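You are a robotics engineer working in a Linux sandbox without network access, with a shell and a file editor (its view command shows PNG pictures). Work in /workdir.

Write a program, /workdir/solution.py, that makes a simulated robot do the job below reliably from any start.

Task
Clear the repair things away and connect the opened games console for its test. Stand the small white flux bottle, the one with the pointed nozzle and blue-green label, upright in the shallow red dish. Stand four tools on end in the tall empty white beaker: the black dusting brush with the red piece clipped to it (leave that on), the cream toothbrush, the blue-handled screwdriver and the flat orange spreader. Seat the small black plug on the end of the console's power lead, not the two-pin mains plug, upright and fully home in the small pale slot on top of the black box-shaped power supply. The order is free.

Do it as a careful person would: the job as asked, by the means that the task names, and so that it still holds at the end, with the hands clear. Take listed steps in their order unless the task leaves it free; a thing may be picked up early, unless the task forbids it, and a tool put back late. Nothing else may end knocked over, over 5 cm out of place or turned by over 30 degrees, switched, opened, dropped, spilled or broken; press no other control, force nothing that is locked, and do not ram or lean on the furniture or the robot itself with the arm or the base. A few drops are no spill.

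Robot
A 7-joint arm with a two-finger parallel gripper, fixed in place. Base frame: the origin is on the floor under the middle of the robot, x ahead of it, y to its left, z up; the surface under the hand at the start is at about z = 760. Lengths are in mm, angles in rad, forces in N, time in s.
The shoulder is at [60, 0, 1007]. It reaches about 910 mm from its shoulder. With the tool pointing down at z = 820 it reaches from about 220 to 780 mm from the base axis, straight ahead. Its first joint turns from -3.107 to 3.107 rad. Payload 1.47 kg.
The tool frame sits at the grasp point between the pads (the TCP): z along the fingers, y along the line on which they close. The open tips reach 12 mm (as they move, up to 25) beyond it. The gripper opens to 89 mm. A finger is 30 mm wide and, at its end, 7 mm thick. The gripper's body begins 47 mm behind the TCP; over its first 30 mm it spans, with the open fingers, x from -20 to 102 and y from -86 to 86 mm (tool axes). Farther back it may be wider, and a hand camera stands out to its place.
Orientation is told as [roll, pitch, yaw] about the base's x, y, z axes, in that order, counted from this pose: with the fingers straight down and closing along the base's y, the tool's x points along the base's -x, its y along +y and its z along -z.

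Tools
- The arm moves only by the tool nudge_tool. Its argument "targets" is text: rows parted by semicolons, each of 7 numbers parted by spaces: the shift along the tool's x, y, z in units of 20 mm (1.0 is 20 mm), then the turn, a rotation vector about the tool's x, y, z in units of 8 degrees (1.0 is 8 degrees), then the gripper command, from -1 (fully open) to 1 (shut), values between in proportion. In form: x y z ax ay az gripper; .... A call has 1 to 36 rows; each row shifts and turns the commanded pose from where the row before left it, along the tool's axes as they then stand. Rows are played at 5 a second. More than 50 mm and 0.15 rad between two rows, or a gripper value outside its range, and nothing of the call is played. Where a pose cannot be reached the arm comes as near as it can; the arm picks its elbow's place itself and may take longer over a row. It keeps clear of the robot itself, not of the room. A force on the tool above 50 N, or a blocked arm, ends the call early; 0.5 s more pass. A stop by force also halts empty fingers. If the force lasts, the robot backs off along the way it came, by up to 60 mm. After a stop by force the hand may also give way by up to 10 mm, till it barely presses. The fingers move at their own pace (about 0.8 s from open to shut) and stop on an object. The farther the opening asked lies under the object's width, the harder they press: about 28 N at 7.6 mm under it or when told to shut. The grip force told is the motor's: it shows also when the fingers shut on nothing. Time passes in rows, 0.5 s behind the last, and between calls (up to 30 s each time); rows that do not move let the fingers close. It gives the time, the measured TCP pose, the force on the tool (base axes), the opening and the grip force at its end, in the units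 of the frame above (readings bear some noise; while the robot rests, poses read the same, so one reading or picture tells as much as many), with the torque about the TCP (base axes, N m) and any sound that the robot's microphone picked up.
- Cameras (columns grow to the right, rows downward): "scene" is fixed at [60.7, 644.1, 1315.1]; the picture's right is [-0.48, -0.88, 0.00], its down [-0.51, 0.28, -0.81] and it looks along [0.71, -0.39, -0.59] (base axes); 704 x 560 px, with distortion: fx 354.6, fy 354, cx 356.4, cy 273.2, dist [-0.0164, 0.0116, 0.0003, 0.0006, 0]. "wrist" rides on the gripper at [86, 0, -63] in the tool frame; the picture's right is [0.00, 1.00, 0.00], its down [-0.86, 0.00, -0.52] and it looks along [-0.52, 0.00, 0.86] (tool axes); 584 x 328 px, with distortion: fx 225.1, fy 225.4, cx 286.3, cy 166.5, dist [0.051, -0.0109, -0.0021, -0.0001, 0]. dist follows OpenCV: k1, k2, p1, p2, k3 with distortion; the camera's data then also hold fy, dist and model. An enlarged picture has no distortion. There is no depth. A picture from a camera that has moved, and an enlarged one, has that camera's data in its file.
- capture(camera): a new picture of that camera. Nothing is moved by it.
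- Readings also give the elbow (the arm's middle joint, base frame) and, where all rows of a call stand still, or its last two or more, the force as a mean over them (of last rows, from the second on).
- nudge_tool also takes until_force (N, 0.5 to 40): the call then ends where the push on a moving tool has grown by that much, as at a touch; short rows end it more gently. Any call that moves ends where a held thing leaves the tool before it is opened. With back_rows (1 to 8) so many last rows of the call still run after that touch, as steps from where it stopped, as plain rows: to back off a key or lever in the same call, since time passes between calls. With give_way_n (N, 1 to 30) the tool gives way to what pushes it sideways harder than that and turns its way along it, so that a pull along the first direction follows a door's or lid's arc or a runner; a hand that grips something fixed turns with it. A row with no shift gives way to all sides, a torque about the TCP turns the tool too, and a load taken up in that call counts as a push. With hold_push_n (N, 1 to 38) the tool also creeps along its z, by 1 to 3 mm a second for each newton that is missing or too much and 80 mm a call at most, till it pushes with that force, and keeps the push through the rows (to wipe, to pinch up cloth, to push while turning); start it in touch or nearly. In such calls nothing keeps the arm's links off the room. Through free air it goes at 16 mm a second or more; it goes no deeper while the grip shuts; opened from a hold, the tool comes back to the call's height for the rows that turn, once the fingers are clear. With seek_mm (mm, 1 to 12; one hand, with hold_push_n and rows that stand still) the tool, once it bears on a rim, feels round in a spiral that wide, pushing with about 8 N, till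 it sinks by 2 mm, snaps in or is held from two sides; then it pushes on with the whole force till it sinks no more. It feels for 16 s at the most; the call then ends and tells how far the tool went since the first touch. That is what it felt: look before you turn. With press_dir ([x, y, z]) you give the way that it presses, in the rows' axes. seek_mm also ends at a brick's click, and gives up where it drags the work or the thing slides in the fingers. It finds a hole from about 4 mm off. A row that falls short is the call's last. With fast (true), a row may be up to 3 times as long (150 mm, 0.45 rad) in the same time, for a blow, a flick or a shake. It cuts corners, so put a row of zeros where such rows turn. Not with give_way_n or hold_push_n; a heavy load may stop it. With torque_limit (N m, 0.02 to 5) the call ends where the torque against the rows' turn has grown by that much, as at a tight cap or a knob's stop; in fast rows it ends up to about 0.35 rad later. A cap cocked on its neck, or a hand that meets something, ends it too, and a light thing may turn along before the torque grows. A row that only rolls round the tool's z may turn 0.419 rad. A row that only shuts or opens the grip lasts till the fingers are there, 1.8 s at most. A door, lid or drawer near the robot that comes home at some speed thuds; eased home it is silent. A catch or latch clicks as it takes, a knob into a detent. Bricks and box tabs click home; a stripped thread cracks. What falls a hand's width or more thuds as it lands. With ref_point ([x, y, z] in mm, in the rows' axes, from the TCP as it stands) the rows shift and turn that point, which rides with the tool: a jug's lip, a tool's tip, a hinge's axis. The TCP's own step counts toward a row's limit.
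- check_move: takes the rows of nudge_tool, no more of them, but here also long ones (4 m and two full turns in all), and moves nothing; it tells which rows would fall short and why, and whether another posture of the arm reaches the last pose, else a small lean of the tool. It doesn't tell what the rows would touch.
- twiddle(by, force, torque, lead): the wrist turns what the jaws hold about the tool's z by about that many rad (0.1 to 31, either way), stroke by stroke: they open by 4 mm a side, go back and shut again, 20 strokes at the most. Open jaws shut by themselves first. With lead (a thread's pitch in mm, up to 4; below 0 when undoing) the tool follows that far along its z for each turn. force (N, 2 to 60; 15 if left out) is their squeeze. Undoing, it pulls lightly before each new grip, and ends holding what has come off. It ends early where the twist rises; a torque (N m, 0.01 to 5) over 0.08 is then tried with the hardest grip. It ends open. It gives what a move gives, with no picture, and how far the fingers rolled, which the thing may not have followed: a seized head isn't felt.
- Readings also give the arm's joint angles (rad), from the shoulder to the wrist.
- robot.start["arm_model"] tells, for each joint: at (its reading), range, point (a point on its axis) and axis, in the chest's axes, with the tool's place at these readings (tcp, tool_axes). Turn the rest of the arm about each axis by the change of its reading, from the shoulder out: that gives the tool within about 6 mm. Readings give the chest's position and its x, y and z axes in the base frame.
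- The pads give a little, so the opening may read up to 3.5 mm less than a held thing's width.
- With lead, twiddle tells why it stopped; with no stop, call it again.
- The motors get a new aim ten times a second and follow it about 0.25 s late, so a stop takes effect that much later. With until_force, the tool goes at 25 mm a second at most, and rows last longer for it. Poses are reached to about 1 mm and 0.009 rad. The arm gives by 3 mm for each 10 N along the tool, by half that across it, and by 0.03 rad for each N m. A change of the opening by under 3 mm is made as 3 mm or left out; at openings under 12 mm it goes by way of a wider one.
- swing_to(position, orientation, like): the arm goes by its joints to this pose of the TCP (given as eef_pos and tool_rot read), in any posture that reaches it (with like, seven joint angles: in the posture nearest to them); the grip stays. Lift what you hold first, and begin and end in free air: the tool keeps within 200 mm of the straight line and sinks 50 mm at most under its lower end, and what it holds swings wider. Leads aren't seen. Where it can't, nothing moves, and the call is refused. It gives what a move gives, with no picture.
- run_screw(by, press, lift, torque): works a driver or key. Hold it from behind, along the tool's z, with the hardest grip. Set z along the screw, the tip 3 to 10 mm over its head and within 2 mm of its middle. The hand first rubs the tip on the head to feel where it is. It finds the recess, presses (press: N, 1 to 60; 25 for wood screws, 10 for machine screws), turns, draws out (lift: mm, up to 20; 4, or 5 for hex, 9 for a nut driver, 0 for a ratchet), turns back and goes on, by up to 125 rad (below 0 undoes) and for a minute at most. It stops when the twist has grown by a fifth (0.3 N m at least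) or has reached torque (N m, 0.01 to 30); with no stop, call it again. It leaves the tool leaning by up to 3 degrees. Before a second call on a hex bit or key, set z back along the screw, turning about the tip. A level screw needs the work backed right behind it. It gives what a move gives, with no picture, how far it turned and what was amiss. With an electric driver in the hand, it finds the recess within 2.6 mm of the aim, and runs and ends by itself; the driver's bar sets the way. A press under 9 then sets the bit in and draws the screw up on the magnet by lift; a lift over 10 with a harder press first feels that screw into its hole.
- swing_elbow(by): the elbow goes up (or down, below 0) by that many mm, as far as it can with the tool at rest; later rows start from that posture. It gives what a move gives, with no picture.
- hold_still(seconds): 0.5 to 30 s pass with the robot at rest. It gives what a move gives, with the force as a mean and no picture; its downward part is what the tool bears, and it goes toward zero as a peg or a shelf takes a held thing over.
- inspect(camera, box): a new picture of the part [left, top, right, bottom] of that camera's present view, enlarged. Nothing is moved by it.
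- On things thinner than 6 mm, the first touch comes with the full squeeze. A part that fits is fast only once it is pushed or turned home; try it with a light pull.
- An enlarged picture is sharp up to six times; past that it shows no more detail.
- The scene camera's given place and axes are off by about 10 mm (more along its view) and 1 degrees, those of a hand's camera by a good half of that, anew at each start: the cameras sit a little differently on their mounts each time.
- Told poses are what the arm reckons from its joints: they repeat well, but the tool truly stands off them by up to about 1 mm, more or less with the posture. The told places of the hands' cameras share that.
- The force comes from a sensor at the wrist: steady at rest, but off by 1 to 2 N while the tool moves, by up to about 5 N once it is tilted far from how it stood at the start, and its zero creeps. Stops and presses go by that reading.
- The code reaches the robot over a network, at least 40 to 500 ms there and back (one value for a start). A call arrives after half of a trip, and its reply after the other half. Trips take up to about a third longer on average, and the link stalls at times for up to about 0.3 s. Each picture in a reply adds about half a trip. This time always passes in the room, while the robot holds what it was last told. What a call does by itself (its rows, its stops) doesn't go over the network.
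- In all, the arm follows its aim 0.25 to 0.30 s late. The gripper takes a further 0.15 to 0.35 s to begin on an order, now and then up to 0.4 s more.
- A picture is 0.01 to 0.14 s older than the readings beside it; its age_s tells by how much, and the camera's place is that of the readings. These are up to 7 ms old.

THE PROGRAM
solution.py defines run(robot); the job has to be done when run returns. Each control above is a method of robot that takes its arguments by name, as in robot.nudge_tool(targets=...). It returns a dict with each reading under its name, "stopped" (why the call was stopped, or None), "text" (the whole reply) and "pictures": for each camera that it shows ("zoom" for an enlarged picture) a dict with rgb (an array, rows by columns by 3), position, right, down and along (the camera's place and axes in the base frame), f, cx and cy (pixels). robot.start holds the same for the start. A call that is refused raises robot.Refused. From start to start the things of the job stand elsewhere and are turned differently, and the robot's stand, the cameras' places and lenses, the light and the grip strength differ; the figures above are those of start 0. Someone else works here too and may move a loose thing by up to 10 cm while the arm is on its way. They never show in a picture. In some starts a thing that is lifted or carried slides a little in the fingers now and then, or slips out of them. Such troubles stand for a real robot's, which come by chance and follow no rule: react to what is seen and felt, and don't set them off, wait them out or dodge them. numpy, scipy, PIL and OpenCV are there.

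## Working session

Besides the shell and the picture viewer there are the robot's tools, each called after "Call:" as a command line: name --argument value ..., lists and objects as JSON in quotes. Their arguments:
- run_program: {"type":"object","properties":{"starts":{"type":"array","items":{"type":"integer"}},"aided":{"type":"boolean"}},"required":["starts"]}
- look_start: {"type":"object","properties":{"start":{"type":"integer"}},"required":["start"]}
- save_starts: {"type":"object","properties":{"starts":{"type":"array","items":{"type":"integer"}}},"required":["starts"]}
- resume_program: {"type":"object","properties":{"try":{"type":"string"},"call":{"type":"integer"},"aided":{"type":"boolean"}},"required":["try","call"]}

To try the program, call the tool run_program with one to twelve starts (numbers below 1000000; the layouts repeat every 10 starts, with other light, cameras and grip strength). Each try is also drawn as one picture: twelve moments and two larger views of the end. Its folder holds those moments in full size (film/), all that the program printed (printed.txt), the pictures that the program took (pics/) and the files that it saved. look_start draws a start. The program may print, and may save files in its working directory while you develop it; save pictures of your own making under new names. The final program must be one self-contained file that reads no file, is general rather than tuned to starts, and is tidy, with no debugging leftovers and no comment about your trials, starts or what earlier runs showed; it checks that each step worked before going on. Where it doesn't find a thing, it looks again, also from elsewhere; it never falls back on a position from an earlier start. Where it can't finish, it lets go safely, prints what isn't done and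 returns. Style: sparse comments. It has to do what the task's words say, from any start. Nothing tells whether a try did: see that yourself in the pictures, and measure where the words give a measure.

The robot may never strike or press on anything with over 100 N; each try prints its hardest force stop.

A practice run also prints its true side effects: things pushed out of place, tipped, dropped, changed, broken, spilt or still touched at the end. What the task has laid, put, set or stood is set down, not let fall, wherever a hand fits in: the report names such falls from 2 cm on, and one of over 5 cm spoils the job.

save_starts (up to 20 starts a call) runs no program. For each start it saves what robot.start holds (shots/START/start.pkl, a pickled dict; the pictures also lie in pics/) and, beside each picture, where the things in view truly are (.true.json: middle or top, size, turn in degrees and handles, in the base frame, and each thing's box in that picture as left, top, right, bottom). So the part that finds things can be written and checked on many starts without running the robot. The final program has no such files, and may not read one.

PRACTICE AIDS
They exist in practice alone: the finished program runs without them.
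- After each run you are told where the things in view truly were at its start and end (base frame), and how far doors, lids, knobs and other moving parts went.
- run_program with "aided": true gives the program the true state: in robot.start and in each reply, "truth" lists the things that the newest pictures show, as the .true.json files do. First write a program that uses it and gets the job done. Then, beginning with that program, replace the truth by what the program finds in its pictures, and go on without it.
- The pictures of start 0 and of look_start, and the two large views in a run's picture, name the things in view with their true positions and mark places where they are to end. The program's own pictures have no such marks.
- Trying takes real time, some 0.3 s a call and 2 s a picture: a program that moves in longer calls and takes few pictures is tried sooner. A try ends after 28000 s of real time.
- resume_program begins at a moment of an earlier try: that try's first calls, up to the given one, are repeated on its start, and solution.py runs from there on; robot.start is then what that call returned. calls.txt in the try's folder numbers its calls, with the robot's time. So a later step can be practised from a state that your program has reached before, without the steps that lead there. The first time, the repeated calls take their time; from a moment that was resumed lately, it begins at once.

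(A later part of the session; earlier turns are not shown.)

```bash
cd /workdir; cat dev/src/22_bench.py dev/src/24_arm.py
```

```text
# ---------------------------------------------------------------- room on the bench

class Bench:
    """Where the things of the job are, and how high everything else stands."""
    CELL = 8.
    CORNER = np.array([120., -500., TABLE + CELL / 2])
    SIZE = (112, 182, 28)
    LOW_CLUTTER = 90.

    def __init__(self):
        self.things = {}
        self.heights = np.zeros(self.SIZE[:2], np.float32)
        self.inset = np.zeros(self.SIZE[:2], np.float32)
        self.beaker_top = BEAKER_HEIGHT
        self.field = np.full(self.SIZE, 200.)
        self.hollow = None
        self.contents = np.zeros((0, 3))

    def carve(self, views):
        """Space is free wherever a camera sees the wood through it. Only pale things can be tall."""
        grid = self.CORNER + np.moveaxis(np.indices(self.SIZE), 0, -1) * self.CELL
        wood, solid, pale = np.zeros((3, *self.SIZE), np.float32)
        for view in views:
            known = view.cover([corners for seen in self.things.values() for corners in seen.solids()])
            view.maps['bare'] = cv2.erode(np.nan_to_num(view.colour('wood')), np.ones((3, 3)))
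            view.maps['clutter'] = view.colour('other') * (1 - cv2.dilate(known, np.ones((9, 9))))
            wood += view.sample('bare', grid) > .6
            clutter = view.sample('clutter', grid) > .5
            solid += clutter
            pale += clutter & (view.sample('pale', grid) > .5)
        levels = (np.arange(self.SIZE[2]) + 1) * self.CELL
        filled = np.cumprod(wood == 0, axis=2) * (solid >= 2) * ((levels <= self.LOW_CLUTTER) | (pale >= .75 * solid))
        even = mean_seen(np.array([view.sample('bench', grid[:, :, 0]) for view in views]), 0) > .45
        patches, _ = ndimage.label(ndimage.binary_opening(even, np.ones((4, 4))))
        bare = np.argwhere((patches > 0) & (np.bincount(patches.ravel())[patches] > 120))
        top = np.zeros(self.SIZE[:2], np.uint8)
        if len(bare) > 3:
            cv2.fillConvexPoly(top, cv2.convexHull(bare[:, ::-1].astype(np.int32)), 1)
        self.inset = (ndimage.distance_transform_edt(top) - ndimage.distance_transform_edt(1 - top)) * self.CELL
        self.heights = (filled * levels).max(2).astype(np.float32) * (self.inset > self.CELL)

    def regard(self, but=None, open_beaker=False):
        """Prepare distances to everything but the thing being handled."""
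        heights = self.heights.copy()
        self.hollow = self.things[BEAKER].place if open_beaker else None
        for shape, seen in self.things.items():
            if shape is not but and not (shape is BEAKER and open_beaker):
                for corners in seen.solids():
                    cells = np.round((corners - self.CORNER)[:, 1::-1] / self.CELL).astype(np.int32)
                    top = self.beaker_top if shape is BEAKER else corners[:, 2].max() - TABLE
                    part = cv2.fillConvexPoly(np.zeros_like(heights), cv2.convexHull(cells), float(top))
                    heights = np.maximum(heights, part)
        levels = (np.arange(self.SIZE[2]) + .5) * self.CELL
        self.field = ndimage.distance_transform_edt(levels > heights[..., None], self.CELL) - self.CELL / 2

    def _lookup(self, values, points):
        cells = np.moveaxis((points - self.CORNER) / self.CELL, -1, 0)
        return ndimage.map_coordinates(values, cells[:values.ndim], order=1, mode='nearest')

    def distance(self, points):
        beyond = np.maximum(points[..., 2] - TABLE - self.SIZE[2] * self.CELL, 0)
        distance = self._lookup(self.field, points) + .8 * beyond
        if self.hollow is not None:
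            off = points - self.hollow
            wall = np.hypot(np.hypot(off[..., 0], off[..., 1]) - BEAKER_RADIUS + 1.5,
                            np.maximum(off[..., 2] - BEAKER_HEIGHT + 1.5, 0))
            distance = np.minimum(distance, wall - 1.5)
            near = np.hypot(off[..., 0], off[..., 1]) < BEAKER_RADIUS + 20
            if len(self.contents):
                distance[near] = np.minimum(distance[near], cKDTree(self.contents).query(off[near])[0] + 1)
        return distance

    def from_edge(self, points):
        """How far inside the bench top's edge these points lie."""
        return self._lookup(self.inset, points)


# ---------------------------------------------------------------- arm

class Chain:
    """Kinematics of the arm for many postures at once, from the model that the robot tells."""

    def __init__(self, start):
        model, chest = start['arm_model'], np.array(start['chest axes'], float)
        self.at = np.array(model['at'])
        self.low, self.high = np.array(model['range']).T + [[.07], [-.07]]
        self.low[3] = .45
        self.points = np.array(model['point']) @ chest + start['chest position']
        self.axes = unit(np.array(model['axis']) @ chest)
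        self.tcp = np.array(model['tcp']) @ chest + start['chest position']
        self.tool = Rotation.from_matrix((np.array(model['tool_axes']) @ chest).T).as_matrix()

    def forward(self, q):
        """TCP, tool axes, and a point on each joint's axis with its direction."""
        q = np.atleast_2d(q) - self.at
        rot, shift = np.tile(np.eye(3), (len(q), 1, 1)), np.zeros((len(q), 3))
        points, axes = np.empty((2, len(q), 7, 3))
        for j in range(7):
            points[:, j], axes[:, j] = rot @ self.points[j] + shift, rot @ self.axes[j]
            cross, angle = np.cross(np.eye(3), self.axes[j]), q[:, j, None, None]
            rot = rot @ (np.eye(3) + np.sin(angle) * cross + (1 - np.cos(angle)) * (cross @ cross))
            shift = points[:, j] - rot @ self.points[j]
        return rot @ self.tcp + shift, rot @ self.tool, points, axes

    def seed(self, p, axes, flipped):
        """Rough elbow-up postures, with the wrist bent one way or the other."""
        wrist = p - 247 * axes[:, :, 2] - SHOULDER
        radius = np.hypot(wrist[:, 0], wrist[:, 1])
        q = np.zeros((len(p), 7))
        q[:, 0] = np.arctan2(wrist[:, 1], wrist[:, 0])
        q[:, 1] = np.interp(radius, [150, 400, 600, 720], [-.6, .1, .7, 1.2]) - wrist[:, 2] / 900
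        q[:, 3] = np.interp(radius, [150, 400, 600, 720], [2.6, 1.8, 1.2, .6])
        q[:, 5] = np.pi / 2
        _, tool, _, joint_axes = self.forward(q)
        across, forearm, fingers = tool[:, :, 2], joint_axes[:, 4], axes[:, :, 2]
        q[:, 4] = np.arctan2((np.cross(across, fingers) * forearm).sum(1), (across * fingers).sum(1))
        q[:, 5] = np.arccos(np.clip((forearm * fingers).sum(1), -1, 1))
        if flipped:
            q[:, 4], q[:, 5] = wrap(q[:, 4] + np.pi), -q[:, 5]
        rest = self.forward(q)[1].transpose(0, 2, 1) @ axes
        q[:, 6] = np.arctan2(rest[:, 1, 0] - rest[:, 0, 1], rest[:, 0, 0] + rest[:, 1, 1])
        return np.clip(q, self.low, self.high)

    def solve(self, p, axes, q, rounds=28):
        """Postures near q for these poses, as near as they can be reached, and whether they are."""
        for i in range(rounds):
            tcp, tool, points, joint_axes = self.forward(q)
            twist = Rotation.from_matrix(axes @ tool.transpose(0, 2, 1)).as_rotvec()
            error = np.hstack([(p - tcp) / 300, twist])
            jacobian = np.concatenate([np.cross(joint_axes, tcp[:, None] - points) / 300, joint_axes], 2)
            pull = -q * [0, 0, .3, 0, 0, 0, 0] * (i < rounds - 8)
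            left = error - np.einsum('nji,nj->ni', jacobian, pull)
            damping = (5e-4 + .1 * (error ** 2).sum(1))[:, None, None] * np.eye(6)
            weights = np.linalg.solve(jacobian.transpose(0, 2, 1) @ jacobian + damping, left[..., None])
            step = pull + (jacobian @ weights)[..., 0]
            q = np.clip(q + step / np.maximum(1, np.abs(step).max(1) / .35)[:, None], self.low, self.high)
        return q, np.abs(error).max(1) < .004


HOPELESS = 12.
HAND_BALLS = np.array([(0, -25, -72, 27), (0, 25, -72, 27), (0, -20, -115, 36), (0, 20, -115, 36),
                       (0, 0, -160, 48), (0, 0, -205, 48), (0, 0, -247, 50), (-50, 0, -105, 27),
                       (86, -9, -63, 24), (86, 9, -63, 24), (58, 0, -100, 20)], float)


def finger_balls(gap):
    tip = tip_reach(gap)
    profile = ((11, 3.5, tip - 4, 4), (9, 5, tip - 13, 6), (7, 8, tip - 24, 8), (4, 12, tip - 42, 12), (0, 22, -45, 19))
    return np.array([(front * x, side * (gap / 2 + y), z, radius)
                     for x, y, z, radius in profile for front in (-1, 1) for side in (-1, 1)])


def to_segment(points, a, b):
    share = np.clip(((points - a) * (b - a)).sum(-1) / ((b - a) ** 2).sum(-1), 0, 1)
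    return np.linalg.norm(points - a - share[..., None] * (b - a), axis=-1)


def placed(balls, p, axes):
    return p[:, None] + balls[:, :3] @ axes.transpose(0, 2, 1), balls[:, 3]


def tightness(room):
    return (9 * ramp(room, 24, -76)) ** 2


@dataclass(eq=False)
class Option:
    """A pose of the tool, and the offsets from it through which the tool comes there in straight lines."""
    p: np.ndarray
    axes: np.ndarray
    way: tuple = ()
    cost: float = 0.
    note: object = None
    posture: np.ndarray = None


class Arm:
    def __init__(self, robot, bench):
        self.robot, self.bench = robot, bench
        self.chain = Chain(robot.start)
        self.lens = robot.start['pictures']['wrist']
        self.mount_error, self.white = np.zeros(6), None
        self.opening = OPEN
        self.load = self.grip = None
        self._read(robot.start)

    def _read(self, reply):
        if 'eef_pos' in reply:
            self.p = np.array(reply['eef_pos'], float)
            self.axes = Rotation.from_euler('xyz', reply['tool_rot']).as_matrix() @ TOOL_DOWN
            self.q = np.array(reply['joint angles'], float)
            self.gap = reply['finger_gap']
            self.force = np.array(reply['wrist_force'], float)

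    def call(self, control, **arguments):
        try:
            reply = getattr(self.robot, control)(**arguments)
        except self.robot.Refused as refusal:
            raise Refusal(f'the robot refused {control}: {refusal}') from None
        self._read(reply)
        if self.load is not None and self.gap < self.grip.width / 3:
            lost, self.load = self.load, None
            raise Trouble(f'the {lost.shape.name} slipped out of the fingers')
        return reply

    def carried(self):
        return self.load.carried(self.p, self.axes)

    def _targets(self, rows):
        command = np.clip(1 - 2 * self.opening / OPEN, -1, 1)
        return '; '.join(' '.join(f'{value:.4f}' for value in (*row, command)) for row in rows)

    def _line(self, start, start_axes, p, axes, step):
        twist = Rotation.from_matrix(start_axes.T @ axes).as_rotvec()
        count = np.ceil(max(np.linalg.norm(p - start) / step, np.linalg.norm(twist) / .14))
        count = int(np.clip(count, 1, 36))
        return [(*((p - start) @ start_axes @ turn(twist * i / count) / count / 20), *(twist / count / (8 * DEG)))
                for i in range(count)]

    def can_reach(self, option):
        rows, start, start_axes = [], self.p, self.axes
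        for offset in (*option.way[1:], 0):
            rows += self._line(start, start_axes, option.p + offset, option.axes, 25)
            start, start_axes = option.p + offset, option.axes
        return not self.call('check_move', targets=self._targets(rows)).get('would fall short')

    def move(self, p, axes=None, step=25., force=None):
        """Go in a straight line, with `force` only as far as a touch."""
        rows = self._line(self.p, self.axes, p, self.axes if axes is None else axes, step)
        reply = self.call('nudge_tool', targets=self._targets(rows), **({'until_force': force} if force else {}))
        if reply['stopped'] and not force:
            raise Trouble(f'a move was stopped: {reply["stopped"]}')
        return reply

    def set_fingers(self, opening):
        self.opening = opening
        self.call('nudge_tool', targets=self._targets(np.zeros((2, 6))))

    def swing(self, q):
        p, axes = (value[0] for value in self.chain.forward(q)[:2])
        angles = Rotation.from_matrix(axes @ TOOL_DOWN).as_euler('xyz')
        reply = self.call('swing_to', position=p.tolist(), orientation=angles.tolist(), like=q.tolist())
        if reply['stopped']:
            raise Trouble(f'a swing was stopped: {reply["stopped"]}')

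    def look(self, at=None, span=None):
        """A picture from the hand, enlarged to `span` mm around a place if one is given."""
        if at is None:
            picture = self.call('capture', camera='wrist')['pictures']['wrist']
        else:
            local = (at - self.p - self.axes @ CAMERA) @ self.axes @ CAMERA_AXES - self.mount_error[:3]
            size = np.array(self.lens['rgb'].shape[1::-1])
            half = size / 2 * np.clip(span / local[2] * self.lens['f'] / size[1], 1 / 6, 1)
            middle = local[:2] / local[2] * self.lens['f'] + [self.lens['cx'], self.lens['cy']]
            middle = np.clip(middle, half, size - half)
            frame = [int(value) for value in (*(middle - half), *(middle + half))]
            picture = self.call('inspect', camera='wrist', box=frame)['pictures']['zoom']
        view = View(picture, self.p, self.axes, self.white)
        view.correct(self.mount_error)
        view.hide([self.p + corners @ self.axes.T for corners in finger_solids(self.gap, 4 if self.white is None else 1)])
        return view

    def _fine_balls(self, gap):
        return finger_balls(gap) if self.load is None else np.vstack([finger_balls(gap), self.load.balls()])

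    def _beside(self, centres, radii):
        return (np.minimum(self.bench.distance(centres), centres[..., 2] - TABLE) - radii).min(1)

    def hand_room(self, p, axes, gap):
        """Least distance of the hand from anything. Fingers and load need less, so theirs counts threefold."""
        centres, radii = placed(self._fine_balls(gap), p, axes)
        return np.minimum(3 * (self.bench.distance(centres) - radii).min(1), self._beside(*placed(HAND_BALLS, p, axes)))

    def arm_room(self, q, gap):
        """Least distance of the forearm from anything, and of the hand from the arm."""
        p, axes, joints, joint_axes = self.chain.forward(q)
        forearm = joints[:, 4, None] - joint_axes[:, 4, None] * np.array([0., 60, 130, 200, 270, 340])[:, None]
        centres, radii = placed(np.vstack([HAND_BALLS, self._fine_balls(gap)]), p, axes)
        own = np.minimum(to_segment(centres, at_height(SHOULDER, TABLE - 50), SHOULDER),
                         to_segment(centres, SHOULDER, joints[:, 3, None])) - 85
        return np.minimum((own - radii).min(1), self._beside(forearm, np.array([70, 75, 60, 55, 55, 60])))

    def _postures(self, points, axes, flipped, gap):
        """The first posture of each way through these points, and how awkward the way is."""
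        q, reached = self.chain.solve(points[-1], axes, self.chain.seed(points[-1], axes, flipped))
        path = [q]
        for p in points[-2::-1]:
            q, fine = self.chain.solve(p, axes, q, 16)
            reached &= fine
            path += list(np.linspace(path[-1], q, 4)[1:])
        path = np.array(path)
        room = self.arm_room(path.reshape(-1, 7), gap).reshape(len(path), -1).min(0)
        slack = np.minimum(path - self.chain.low, self.chain.high - path).min((0, 2))
        cost = (tightness(room) + 1.5 * ramp(slack, .25, 0) + ramp(path[..., 1].min(0), -.8, -1.2)
                + 12 * ramp(np.ptp(path, axis=0).max(1), .6, 1.8) ** 2 + 1.5 * ramp(np.abs(q[:, 4]), 1.9, 3)
                + .08 * np.abs(q - self.q).max(1))
        return q, np.where(reached, cost, np.inf)

    def rank(self, options, gap=None, batch=250):
        """The options that can be reached, with the cost of tight room and awkward postures added; best first."""
        if not options:
            return []
        gap = gap or self.gap
        axes = np.array([option.axes for option in options])
        points = np.array([[option.p + offset for offset in (*option.way, 0)] for option in options]).swapaxes(0, 1)
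        samples = [points[0], *(p for a, b in zip(points, points[1:]) for p in np.linspace(a, b, 5)[1:])]
        costs = tightness(np.min([self.hand_room(p, axes, gap) for p in samples], 0)) + [o.cost for o in options]
        order, ranked = np.argsort(costs), []
        for some in np.split(order, range(batch, len(order), batch)):
            if costs[some[0]] > min([HOPELESS] + [option.cost + .3 for option in ranked]):
                break
            for flipped in (False, True):
                postures, extra = self._postures(points[:, some], axes[some], flipped, gap)
                ranked += [replace(options[i], cost=cost, posture=q)
                           for i, q, cost in zip(some, postures, costs[some] + extra) if cost < HOPELESS]
        return sorted(ranked, key=lambda option: option.cost)

    def _route(self, goal, lift, straight):
        """Postures from here to the goal: up, across and down again."""
        (here, there), _, _, _ = self.chain.forward(np.array([self.q, goal]))
        count = int(np.ceil(max(np.abs(goal - self.q)[:6].max() / .8, abs(goal[6] - self.q[6]) / 1.6, .1)))
        q = np.linspace(self.q, goal, count + 1)
        p, axes, _, _ = self.chain.forward(q)
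        line = np.linspace(here, there, count + 1)
        p = line if straight else np.column_stack([p[:, :2], line[:, 2]])
        if lift is not None:
            p[:, 2] = max(here[2], there[2]) + lift
        stops = [self.q]
        for stop in [*self.chain.solve(p, axes, q, 8)[0], goal]:
            if np.abs(stop - stops[-1]).max() > .03:
                stops.append(stop)
        return np.array(stops if len(stops) > 1 else [self.q, goal])

    def travel(self, goal):
        """Swing to a posture by the lowest route that has room, keeping a load over the bench."""
        best = None
        for lift, straight in product((None, 0, 50, 100, 160), (True, False)):
            stops = self._route(goal, lift, straight)
            path = np.vstack([np.linspace(a, b, 14) for a, b in zip(stops, stops[1:])])
            p, axes, _, _ = self.chain.forward(path)
            fine, radii = placed(self._fine_balls(self.gap), p, axes)
            room = np.min([self._beside(fine, radii), self.hand_room(p, axes, self.gap),
                           self.arm_room(path, self.gap)], 0)
            wanted = np.minimum(*(np.linalg.norm(p - p[i], axis=1) / 5 + room[i] for i in (0, -1)))
            cost = np.maximum(np.minimum(wanted, 45) - 5 - room, 0).max() + len(stops) + (lift or 0) / 25
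            if self.load is not None:
                cost += np.maximum(50 - self.bench.from_edge(p + axes @ self.load.place), 0).max() / 8
            if best is None or cost < best[0]:
                best = cost, stops
        for stop in best[1][1:]:
            self.swing(stop)

    def approach(self, ranked):
        """Go to the start of the way of the best option from which the robot can go on."""
        failed = []
        for option in ranked:
            if len(failed) < 4 and all(np.abs(option.posture - posture).max() > .3 for posture in failed):
                with suppress(Refusal):
                    self.travel(option.posture)
                    if not option.way or self.can_reach(option):
                        return option
                failed.append(option.posture)
        raise Trouble('there is no clear way for the hand')
```

```bash
cd /workdir; cat dev/src/28_plans.py dev/src/30_job.py
```

```text
# ---------------------------------------------------------------- grips and goals

@dataclass(eq=False)
class Grip:
    """Where the low corner of the finger tips goes on a thing, and which way along it the fingers lean.

    Angles are in degrees, the preferred one first. `foot` is the end that the thing is stood on.
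    """
    point: tuple
    width: float
    foot: tuple = None
    direction: float = 0.
    opening: float = 48.
    tilts: tuple = (45, 52, 38, 60, 30)
    skews: tuple = (0, -10, 10, -20, 20, -30, 30, -42, 42)
    rolls: tuple = (0,)
    cost: float = 0.

    @property
    def corner(self):
        return np.array([-15, 0, tip_reach(self.width)])


def middle_grips(x, width):
    return [Grip((x, 0, 1.5), width, direction=direction, tilts=(10, 25, 45), rolls=(0, -10, 10))
            for direction in (0, 180)]


GRIPS = {
    SPREADER: [Grip((-50, 0, 1.5), 10.5, (62.5, 0, 1)), Grip((28, 0, 1.5), 10.5, (-62.5, 0, 4), 180, cost=2.5)],
    SCREWDRIVER: [Grip((-53, 0, 1.5), 15, (65.5, 0, 7.5))],
    TOOTHBRUSH: [Grip((-80, 0, 1.5), 14, (94, 0, 6)), Grip((66, 0, 1.5), 14, (-94, 0, 9), 180, cost=2.5)],
    BRUSH: [Grip((-37, 0, 2), 67.5, (98, 0, 9.5), opening=OPEN, tilts=(30, 36, 24, 42), skews=(0, -4, 4))],
    BOTTLE: [Grip((0, 0, 38), 33, opening=70, tilts=(38, 46, 54), skews=tuple(range(0, 360, 15)))],
    PLUG: [Grip((23, 0, 6), 11, direction=180, opening=32, tilts=(0,), skews=(0, -10, 10),
                rolls=(0, -5, 5, -9, 9, -13, 13, -18, 18))],
}
TURNING_GRIPS = {SPREADER: middle_grips(-10, 10.5), SCREWDRIVER: middle_grips(-25, 15),
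                 TOOTHBRUSH: middle_grips(15, 14), BRUSH: middle_grips(25, 15)}


def grasp(seen, grip, tilt, skew, roll):
    axes = hand(seen.yaw + (grip.direction + skew) * DEG, tilt * DEG, roll * DEG)
    p = seen.point(grip.point) - axes @ grip.corner
    p[2] += max(TABLE + 1.5 + abs(axes[2, 1]) * (grip.opening / 2 + 7) - seen.point(grip.point)[2], 0)
    cost = grip.cost + abs(tilt - grip.tilts[0]) / 15 + (roll / 12) ** 2 + (not seen.shape.round) * (skew / 22) ** 2
    return Option(p, axes, (60 * (UP - axes[:, 2]),), cost, (seen, grip, tilt, skew, roll))


def grasps(seen, grips):
    return [grasp(seen, grip, *angles) for grip in grips for angles in product(grip.tilts, grip.skews, grip.rolls)]


def gripped(shape, grip, tilt):
    """A thing in the axes of the tool, once the pads have squared it up."""
    axes = hand(grip.direction * DEG, tilt * DEG).T
    return Sighting(shape, grip.corner - axes @ grip.point, axes)


@dataclass(eq=False)
class Goal:
    """A pose for the load relative to what takes it, the way in to it, and the height left under it."""
    place: np.ndarray
    axes: np.ndarray
    entry: np.ndarray
    cost: float = 0.
    drop: float = 0.
    side: float = 0.

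    def option(self, load, origin):
        axes = self.axes @ load.axes.T
        return Option(origin + self.place - axes @ load.place, axes, (self.entry,), self.cost, self)


def leaning(grip, foot, top, spin, drop, cost, side=0.):
    """A tool on its end in the beaker, from `foot` on the floor to `top` at the rim, held from the side `spin`."""
    along = unit(top - foot + (BEAKER_HEIGHT - BEAKER_FLOOR) * UP)
    axes = turn_between(UP, along) @ Rotation.from_euler('zyz', [-grip.direction * DEG, np.pi / 2, spin]).as_matrix()
    place = foot + BEAKER_FLOOR * UP + drop * along - axes @ grip.foot
    return Goal(place, axes, (158 - drop) * along, cost + (drop / 16) ** 2, drop, side)


AROUND = np.arange(0, 360, 15) * DEG


def beaker_goals(shape, grip, side):
    """The short tools lean to one side, the brush takes the middle and the toothbrush what is left."""
    if shape is BRUSH:
        return [leaning(grip, turn(UP * spin) @ [shift + lean, sideways, 0], shift * heading(spin), spin, drop,
                        abs(lean - 12) / 20 + abs(shift) / 10 + sideways / 15, spin + np.pi)
                for spin, lean, sideways, shift, drop in product(AROUND, (12, 2, 22), (0, 9), (0, -5, 5), (15, 19, 25))]
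    if shape is TOOTHBRUSH:
        return [leaning(grip, foot * heading(way), top * heading(way), spin, 0, abs(top - foot - 12) / 20)
                for way, spin, (foot, top) in product(AROUND, AROUND[::2], ((16, 28), (24, 30), (8, 20)))]
    return [leaning(grip, foot * heading(way + half), top * heading(way + half), way + half + np.pi + swerve, drop,
                    3 * np.sin(way - side) ** 2 + .5 * np.sin((way - side) / 2) ** 2 + abs(swerve) + (14 - foot) / 12, way)
            for way, half, swerve, (foot, top), drop
            in product(AROUND, (-.6, .6), (0, -.4, .4, -.8, .8), ((14, 26), (4, 21)), (0, 7, 15))]


def crowding(goal, balls, others):
    """How much a tool on its way to a goal presses on those already there. Low down they give way easily."""
    centres = goal.place + balls[:, :3] @ goal.axes.T + np.array([0, .15, .3])[:, None, None] * goal.entry
    overlap = np.maximum(balls[:, 3] + 2 - others.query(centres, distance_upper_bound=15)[0], 0)
    return (overlap * np.where(centres[..., 2] > 95, .6, .2)).max()


def dish_goals():
    return [Goal(DISH_FLOOR * UP, turn(UP * spin), 60 * UP) for spin in AROUND]


# ---------------------------------------------------------------- the job

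# Azimuth, radius and height of the camera, the side it looks from and the tilt of the hand.
SURVEY = ((70, 430, 1130, 30, 20), (58, 700, 1120, -20, 38), (35, 400, 1170, -70, 31), (25, 690, 1160, 40, 31),
          (0, 680, 1150, -45, 25), (-5, 380, 1170, 70, 31), (-35, 520, 1150, 0, 10))
TOOLS = {SPREADER: 'orange', SCREWDRIVER: 'blue', BRUSH: 'red', TOOTHBRUSH: 'straw'}


def differ(a, b, distance, angle):
    return np.linalg.norm(a.p - b.p) > distance or Rotation.from_matrix(a.axes.T @ b.axes).magnitude() > angle


class Job:
    def __init__(self, robot):
        self.bench = Bench()
        self.things = self.bench.things
        self.arm = Arm(robot, self.bench)
        self.done = set()
        self.surveys = 0
        self.side = None
        self.crowd = np.zeros((0, 3))

    # looking

    def survey(self):
        """Look over the whole bench, each time from somewhat different places."""
        arm, views = self.arm, []
        self.bench.regard()
        if arm.load is None:
            arm.set_fingers(OPEN)
        for azimuth, radius, height, side, tilt in SURVEY[::-1 if arm.p[1] < 0 else 1]:
            azimuth = (azimuth + (0, 9, -9)[self.surveys % 3]) * DEG
            camera = at_height(SHOULDER + radius * heading(azimuth), height)
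            poses = [(hand(azimuth + (side + swerve) * DEG, tilt * DEG), abs(swerve)) for swerve in (0, -20, 20)]
            arm.approach(arm.rank([Option(camera - axes @ CAMERA, axes, cost=cost / 10) for axes, cost in poses]))
            views.append(arm.look())
        self.surveys += 1
        if arm.white is None:
            arm.mount_error = camera_error(views)
            arm.white = np.median([view.white for view in views], 0)
        for shape in (BEAKER, DISH, SUPPLY, BOTTLE, *TOOLS):
            if shape not in self.done and not (shape is DISH and BOTTLE in self.done):
                seen = find(shape, views)
                if seen is not None:
                    self.things[shape] = seen
                elif shape in GRIPS:
                    self.things.pop(shape, None)
        self.bench.carve(views)

    def holds(self, shape):
        return self.arm.load is not None and self.arm.load.shape is shape

    def known(self, shape):
        if shape not in self.things:
            raise Trouble(f'the {shape.name} was not found')
        return self.things[shape]

    def look_down(self, place, distance, span=None):
        """A picture of a place from nearly above it, past the fingers and what they hold."""
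        arm = self.arm
        self.bench.regard()
        if arm.load is None and arm.opening < OPEN:
            arm.set_fingers(OPEN)
        ray = CAMERA_AXES @ unit(np.array([0, -.1, 1] if arm.load is None else [.4, -.2, 1]))
        options = []
        for azimuth, tilt in product(AROUND, (25, 35, 45, 55)):
            axes = hand(azimuth, tilt * DEG)
            slant = (axes @ arm.load.axes)[2, 2] if self.holds(BOTTLE) else -(axes @ ray)[2]
            options.append(Option(place - axes @ (CAMERA + distance * ray), axes, cost=20 * (1 - slant)))
        arm.approach(arm.rank(options))
        view = arm.look(place, span) if span else arm.look()
        if arm.load is not None:
            self.measure_load(view)
            view.hide(arm.carried().solids())
        return view

    def locate(self, shape, view):
        """Find a thing again near where it was, and if this picture does not show it, look from higher up."""
        was = self.known(shape).place
        seen = find(shape, [view], was)
        if seen is None:
            view = self.look_down(was, 400)
            seen = find(shape, [view], was, 170)
        if seen is None:
            raise Trouble(f'the {shape.name} is not where it was')
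        rim = rim_centre(view, seen.place + BEAKER_HEIGHT * UP) if shape is BEAKER else None
        self.things[shape] = seen if rim is None else replace(seen, place=at_height(rim, TABLE))
        return self.things[shape]

    def measure_load(self, view):
        """Correct the way that a tool points in the fingers."""
        arm = self.arm
        told = arm.carried()
        if told.shape in TOOLS:
            seen = refine(told, [view], (3, 1.5, .7), told.axes.T[1:2], told.axes.T[2:], arm.grip.point)
            if seen.score > .3:
                arm.load = seen.held(arm.p, arm.axes)

    def check_beaker(self):
        """Look into the beaker: which tools stand in it, and where they take up room."""
        for _ in range(2):
            was = self.known(BEAKER).place
            view = self.look_down(was + BEAKER_HEIGHT * UP, 240)
            if apart(self.locate(BEAKER, view).place, was) < 20:
                break
        grid = np.mgrid[-42:43:3, -42:43:3, 48:136:6].reshape(3, -1).T.astype(float)
        radius = np.hypot(grid[:, 0], grid[:, 1])
        shown = {shape: (radius < 43) & (view.sample(colour, self.things[BEAKER].place + grid) > .5)
                 for shape, colour in TOOLS.items()}
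        inside = {shape for shape, cells in shown.items() if cells[grid[:, 2] > 125].mean() > .008}
        self.crowd = grid[(shown[SPREADER] | shown[SCREWDRIVER]) & (grid[:, 2] < 66 + 1.6 * radius)]
        self.bench.contents = grid[shown[BRUSH] & (grid[:, 2] > 100) & (BRUSH in inside)]
        self.bench.beaker_top = BEAKER_HEIGHT + (65 if TOOTHBRUSH in inside else 8)
        return inside

    def check_dish(self):
        middle = self.known(DISH).place + DISH_FLOOR * UP
        seen = refine(Sighting(BOTTLE, middle, np.eye(3)), [self.look_down(middle, 330)], (3, 1.5, .8))
        return seen.score > BOTTLE.least and apart(seen.place, middle) < 14

    def check_socket(self):
        supply = self.known(SUPPLY)
        socket = supply.point(SOCKET)
        view = self.look_down(socket, 200, 80)
        top = barrel_centre(view, socket + BARREL_LENGTH * UP, -supply.axes[:, 1])
        return ring_centre(view, socket, 6) is None and top is not None and apart(top, socket) < 5

    # handling

    def feel_down(self, p, back):
        """Go to `p` against the direction `back`, slowly at the end, and ease off from a touch."""
        arm = self.arm
        touched = arm.move(p + 14 * back, step=5, force=3.5)['stopped'] or arm.move(p, step=2, force=2.5)['stopped']
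        if touched:
            arm.move(arm.p + 1.5 * back)
        return bool(touched)

    def close_on(self, option):
        """Go down on a thing and grip it. True if it is in the fingers as planned."""
        arm, (seen, grip, tilt) = self.arm, option.note[:3]
        arm.move(option.p + option.way[0] * .55, option.axes)
        self.feel_down(option.p, unit(option.way[0]))
        if np.linalg.norm(arm.p - option.p) > 5:
            return False
        short = (option.p - arm.p) @ arm.axes * [1, 0, 1]
        arm.set_fingers(0)
        if abs(arm.gap - grip.width) > 6:
            return False
        load = gripped(seen.shape, grip, tilt)
        load = replace(load, place=load.place + short)
        if seen.shape in TOOLS:
            view = arm.look()
            squared = load.carried(arm.p, arm.axes)
            held = max((refine(start, [view], (3, 1.5, .7), squared.axes.T[1:2], pivot=grip.point)
                        for start in (squared, seen)), key=lambda sighting: sighting.score)
            rival = find(seen.shape, [view], seen.place)
            if held.score < .3 or rival is not None and rival.score > held.score and apart(rival.place, held.place) > 12:
                return False
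            load = held.held(arm.p, arm.axes)
        arm.load, arm.grip = load, grip
        return True

    def pick(self, shape, grips):
        arm, missed = self.arm, []
        for _ in range(6):
            self.bench.regard(but=shape)
            options = [replace(option, cost=option.cost + sum(not differ(option, miss, 8, .1) for miss in missed))
                       for option in grasps(self.known(shape), grips)]
            ranked = arm.rank(options, grips[0].opening)
            arm.set_fingers(grips[0].opening)
            planned = arm.approach(ranked)
            hover = arm.p
            seen = self.locate(shape, arm.look(self.things[shape].place, 110) if shape is PLUG else arm.look())
            option = grasp(seen, *planned.note[1:])
            if differ(option, planned, 14, 10 * DEG) or np.linalg.norm(arm.p - hover) > 5:
                continue
            if self.close_on(option):
                del self.things[shape]
                arm.move(arm.p + (62 * UP if shape is PLUG else option.way[0]))
                return
            missed.append(option)
            arm.set_fingers(grips[0].opening)
            arm.move(option.p + option.way[0])
            self.locate(shape, arm.look())
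        raise Trouble(f'the fingers could not take the {shape.name}')

    def bring(self, container, goals):
        """Carry the load to just over a container, looking at it again on the way."""
        arm, was = self.arm, self.known(container)
        view = self.look_down(at_height(was.place, was.solids()[0][:, 2].max()), 270)
        origin = self.locate(container, view).place
        self.bench.regard(but=container, open_beaker=container is BEAKER)
        return arm.approach(arm.rank([goal.option(arm.load, origin) for goal in goals], arm.grip.width + 10))

    def let_go(self, clearance=14.):
        arm = self.arm
        arm.load = None
        arm.set_fingers(min(arm.gap + clearance, OPEN))
        arm.move(arm.p - 45 * arm.axes[:, 2] + 10 * UP, step=10)
        arm.move(arm.p + 40 * UP)

    def put_down(self):
        """Lay the load on a free patch of the bench where it is easy to take again."""
        arm, bench, shape = self.arm, self.bench, self.arm.load.shape
        bench.regard()
        grip, spots = GRIPS[shape][0], []
        for radius, azimuth, swerve in product(range(300, 661, 45), np.arange(-60, 85, 6) * DEG, (0, -.6, .6)):
            seen = Sighting(shape, at_height(SHOULDER + radius * heading(azimuth), TABLE), turn(UP * (azimuth + swerve)))
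            balls = seen.balls()
            room = np.minimum(bench.distance(balls[:, :3]), bench.from_edge(balls[:, :3]) - 40) - balls[:, 3]
            if room.min() > 15:
                cost = apart(seen.place, arm.p) / 250 + 2 * ramp(room.min(), 60, 15) + abs(swerve)
                spots.append(replace(grasp(seen, grip, grip.tilts[0], 0, 0), cost=cost))
        goals = [Goal(spot.note[0].place, spot.note[0].axes, 60 * UP, spot.cost)
                 for spot in arm.rank(spots, grip.opening, batch=len(spots))]
        option = arm.approach(arm.rank([goal.option(arm.load, 0) for goal in goals], arm.grip.opening))
        self.feel_down(option.p - 6 * UP, UP)
        self.things[shape] = Sighting(shape, option.note.place, option.note.axes)
        self.let_go(22)

    def turn_if_awkward(self, shape):
        """Lay a tool down elsewhere first if the hand cannot take it well by its end."""
        self.bench.regard(but=shape)
        direct, turning = (min([HOPELESS] + [o.cost for o in self.arm.rank(grasps(self.known(shape), grips), grips[0].opening)])
                           for grips in (GRIPS[shape], TURNING_GRIPS[shape]))
        if direct > max(3.5, turning + 1.5):
            self.pick(shape, TURNING_GRIPS[shape])
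            self.put_down()

    def brush_side(self):
        """The side of the beaker that faces away from the hand when it brings the brush."""
        arm, grip = self.arm, GRIPS[BRUSH][0]
        self.bench.regard(open_beaker=True)
        load, origin = gripped(BRUSH, grip, grip.tilts[0]), self.known(BEAKER).place
        ranked = arm.rank([goal.option(load, origin) for goal in beaker_goals(BRUSH, grip, 0)], grip.width + 10)
        return ranked[0].note.side if ranked else 0.

    def insert(self, option):
        """Lower a tool into the beaker. True if it is down, with the rim around it where it should be."""
        arm, along = self.arm, unit(option.way[0])
        if arm.move(option.p + 65 * along, step=5, force=3.5)['stopped']:
            return False
        view = arm.look()
        view.hide(arm.carried().solids())
        expected = self.things[BEAKER].place + BEAKER_HEIGHT * UP
        rim = rim_centre(view, expected)
        if rim is None or apart(rim, expected) > 8:
            return False
        self.feel_down(option.p + rim - expected - (option.note.drop == 0) * 3 * along, along)
        return (arm.p - option.p) @ along + option.note.drop < 30

    def push_plug(self, seat, axes):
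        """Push the plug down at this pose of the tool. True if it then stands a light pull."""
        arm = self.arm
        arm.move(seat + 8 * UP, axes, 5)
        arm.move(seat - 8 * UP, axes, 1.5, 3)
        arm.move(arm.p - 22 * UP, step=2, force=20)
        return bool(arm.move(arm.p + 6 * UP, step=.8, force=2.5)['stopped']) and arm.force[2] < 1

    # steps

    def stand_tool(self, shape):
        arm = self.arm
        if self.side is None:
            self.side = self.brush_side()
        self.turn_if_awkward(shape)
        self.pick(shape, GRIPS[shape])
        goals = beaker_goals(shape, arm.grip, self.side)
        if len(self.crowd):
            balls, others = shape.balls(), cKDTree(self.crowd)
            goals = [replace(goal, cost=goal.cost + crowding(goal, balls, others)) for goal in goals]
        for _ in range(4):
            option = self.bring(BEAKER, goals)
            if self.insert(option):
                break
            arm.move(option.p + option.way[0], step=10)
            goals = [replace(goal, cost=goal.cost + (not differ(goal.option(arm.load, self.things[BEAKER].place), option, 10, .2)))
                     for goal in goals]
        else:
            raise Trouble(f'the {shape.name} does not go down into the beaker')
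        self.side = option.note.side
        self.let_go()
        if shape not in self.check_beaker():
            raise Trouble(f'the {shape.name} is not in the beaker')

    def stand_bottle(self, shape):
        arm = self.arm
        self.pick(shape, GRIPS[shape])
        for _ in range(3):
            option = self.bring(DISH, dish_goals())
            if self.feel_down(option.p - 8 * UP, UP) and arm.p[2] - option.p[2] < 10:
                break
            arm.move(option.p + option.way[0])
        else:
            raise Trouble('the flux bottle does not come down on the floor of the dish')
        self.things[shape] = arm.carried()
        self.let_go(22)
        if not self.check_dish():
            raise Trouble('the flux bottle does not stand in the dish')

    def seat_plug(self, shape):
        arm = self.arm
        view = self.look_down(self.known(SUPPLY).point(SOCKET), 260, 230)
        supply = self.things[SUPPLY]
        socket = ring_centre(view, supply.point(SOCKET), 9)
        if socket is None:
            raise Trouble('the socket was not found')
        self.things[SUPPLY] = supply = replace(supply, place=supply.place + socket - supply.point(SOCKET))
        view.hide([corners for other, seen in self.things.items() if other in TOOLS for corners in seen.solids()])
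        plug = find(PLUG, [view], socket)
        if plug is None:
            raise Trouble('the plug was not found')
        self.things[PLUG] = plug
        self.pick(PLUG, GRIPS[PLUG])
        upright = turn(UP * (supply.yaw + np.pi / 2))
        axes = upright @ arm.load.axes.T
        barrel = arm.load.point(BARREL_END)
        for offset in ((0, 0), (0, 0), (1.5, 0), (-1.5, 0), (0, 1.5), (0, -1.5)):
            arm.move(socket + upright @ [9, 0, 12] - axes @ barrel, axes, 10)
            view = arm.look(socket, 60)
            ring = ring_centre(view, socket, 7)
            end = barrel_centre(view, arm.p + arm.axes @ barrel, -upright[:, 0])
            if ring is None:
                raise Trouble('the socket is not where it was')
            if end is not None:
                barrel = (end - arm.p) @ arm.axes
            if self.push_plug(ring + upright @ [*offset, 0] - axes @ barrel, axes):
                break
            arm.move(arm.p + 6 * UP, step=5)
        else:
            raise Trouble('the plug does not go home')
        self.things[PLUG] = Sighting(PLUG, socket - BARREL_END, upright)
        self.let_go(20)
        if not self.check_socket():
            raise Trouble('the plug is not in its socket')

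    def free_hand(self):
        """Set down what the hand holds and take the hand out of the way."""
        arm = self.arm
        if arm.load is not None and not self.holds(PLUG):
            with suppress(Trouble):
                self.put_down()
        with suppress(Trouble):
            if arm.load is not None:
                arm.move(at_height(arm.p, TABLE + 20), step=8, force=3)
                self.let_go()
        if arm.p[2] < TABLE + 220:
            arm.move(arm.p - 30 * arm.axes[:, 2] + 70 * UP, step=10, force=8)

    def run(self):
        self.survey()
        steps = {SPREADER: self.stand_tool, SCREWDRIVER: self.stand_tool, BRUSH: self.stand_tool,
                 PLUG: self.seat_plug, BOTTLE: self.stand_bottle, TOOTHBRUSH: self.stand_tool}
        for shape, step in steps.items():
            for _ in range(3):
                try:
                    step(shape)
                    self.done.add(shape)
                    break
                except Trouble as trouble:
                    print(f'Trouble: {trouble}.')
                    self.free_hand()
                    self.survey()
        left = [shape.name for shape in steps if shape not in self.done]
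        print(f'Not done: {", ".join(left)}.' if left else 'All done.')


def run(robot):
    Job(robot).run()
```

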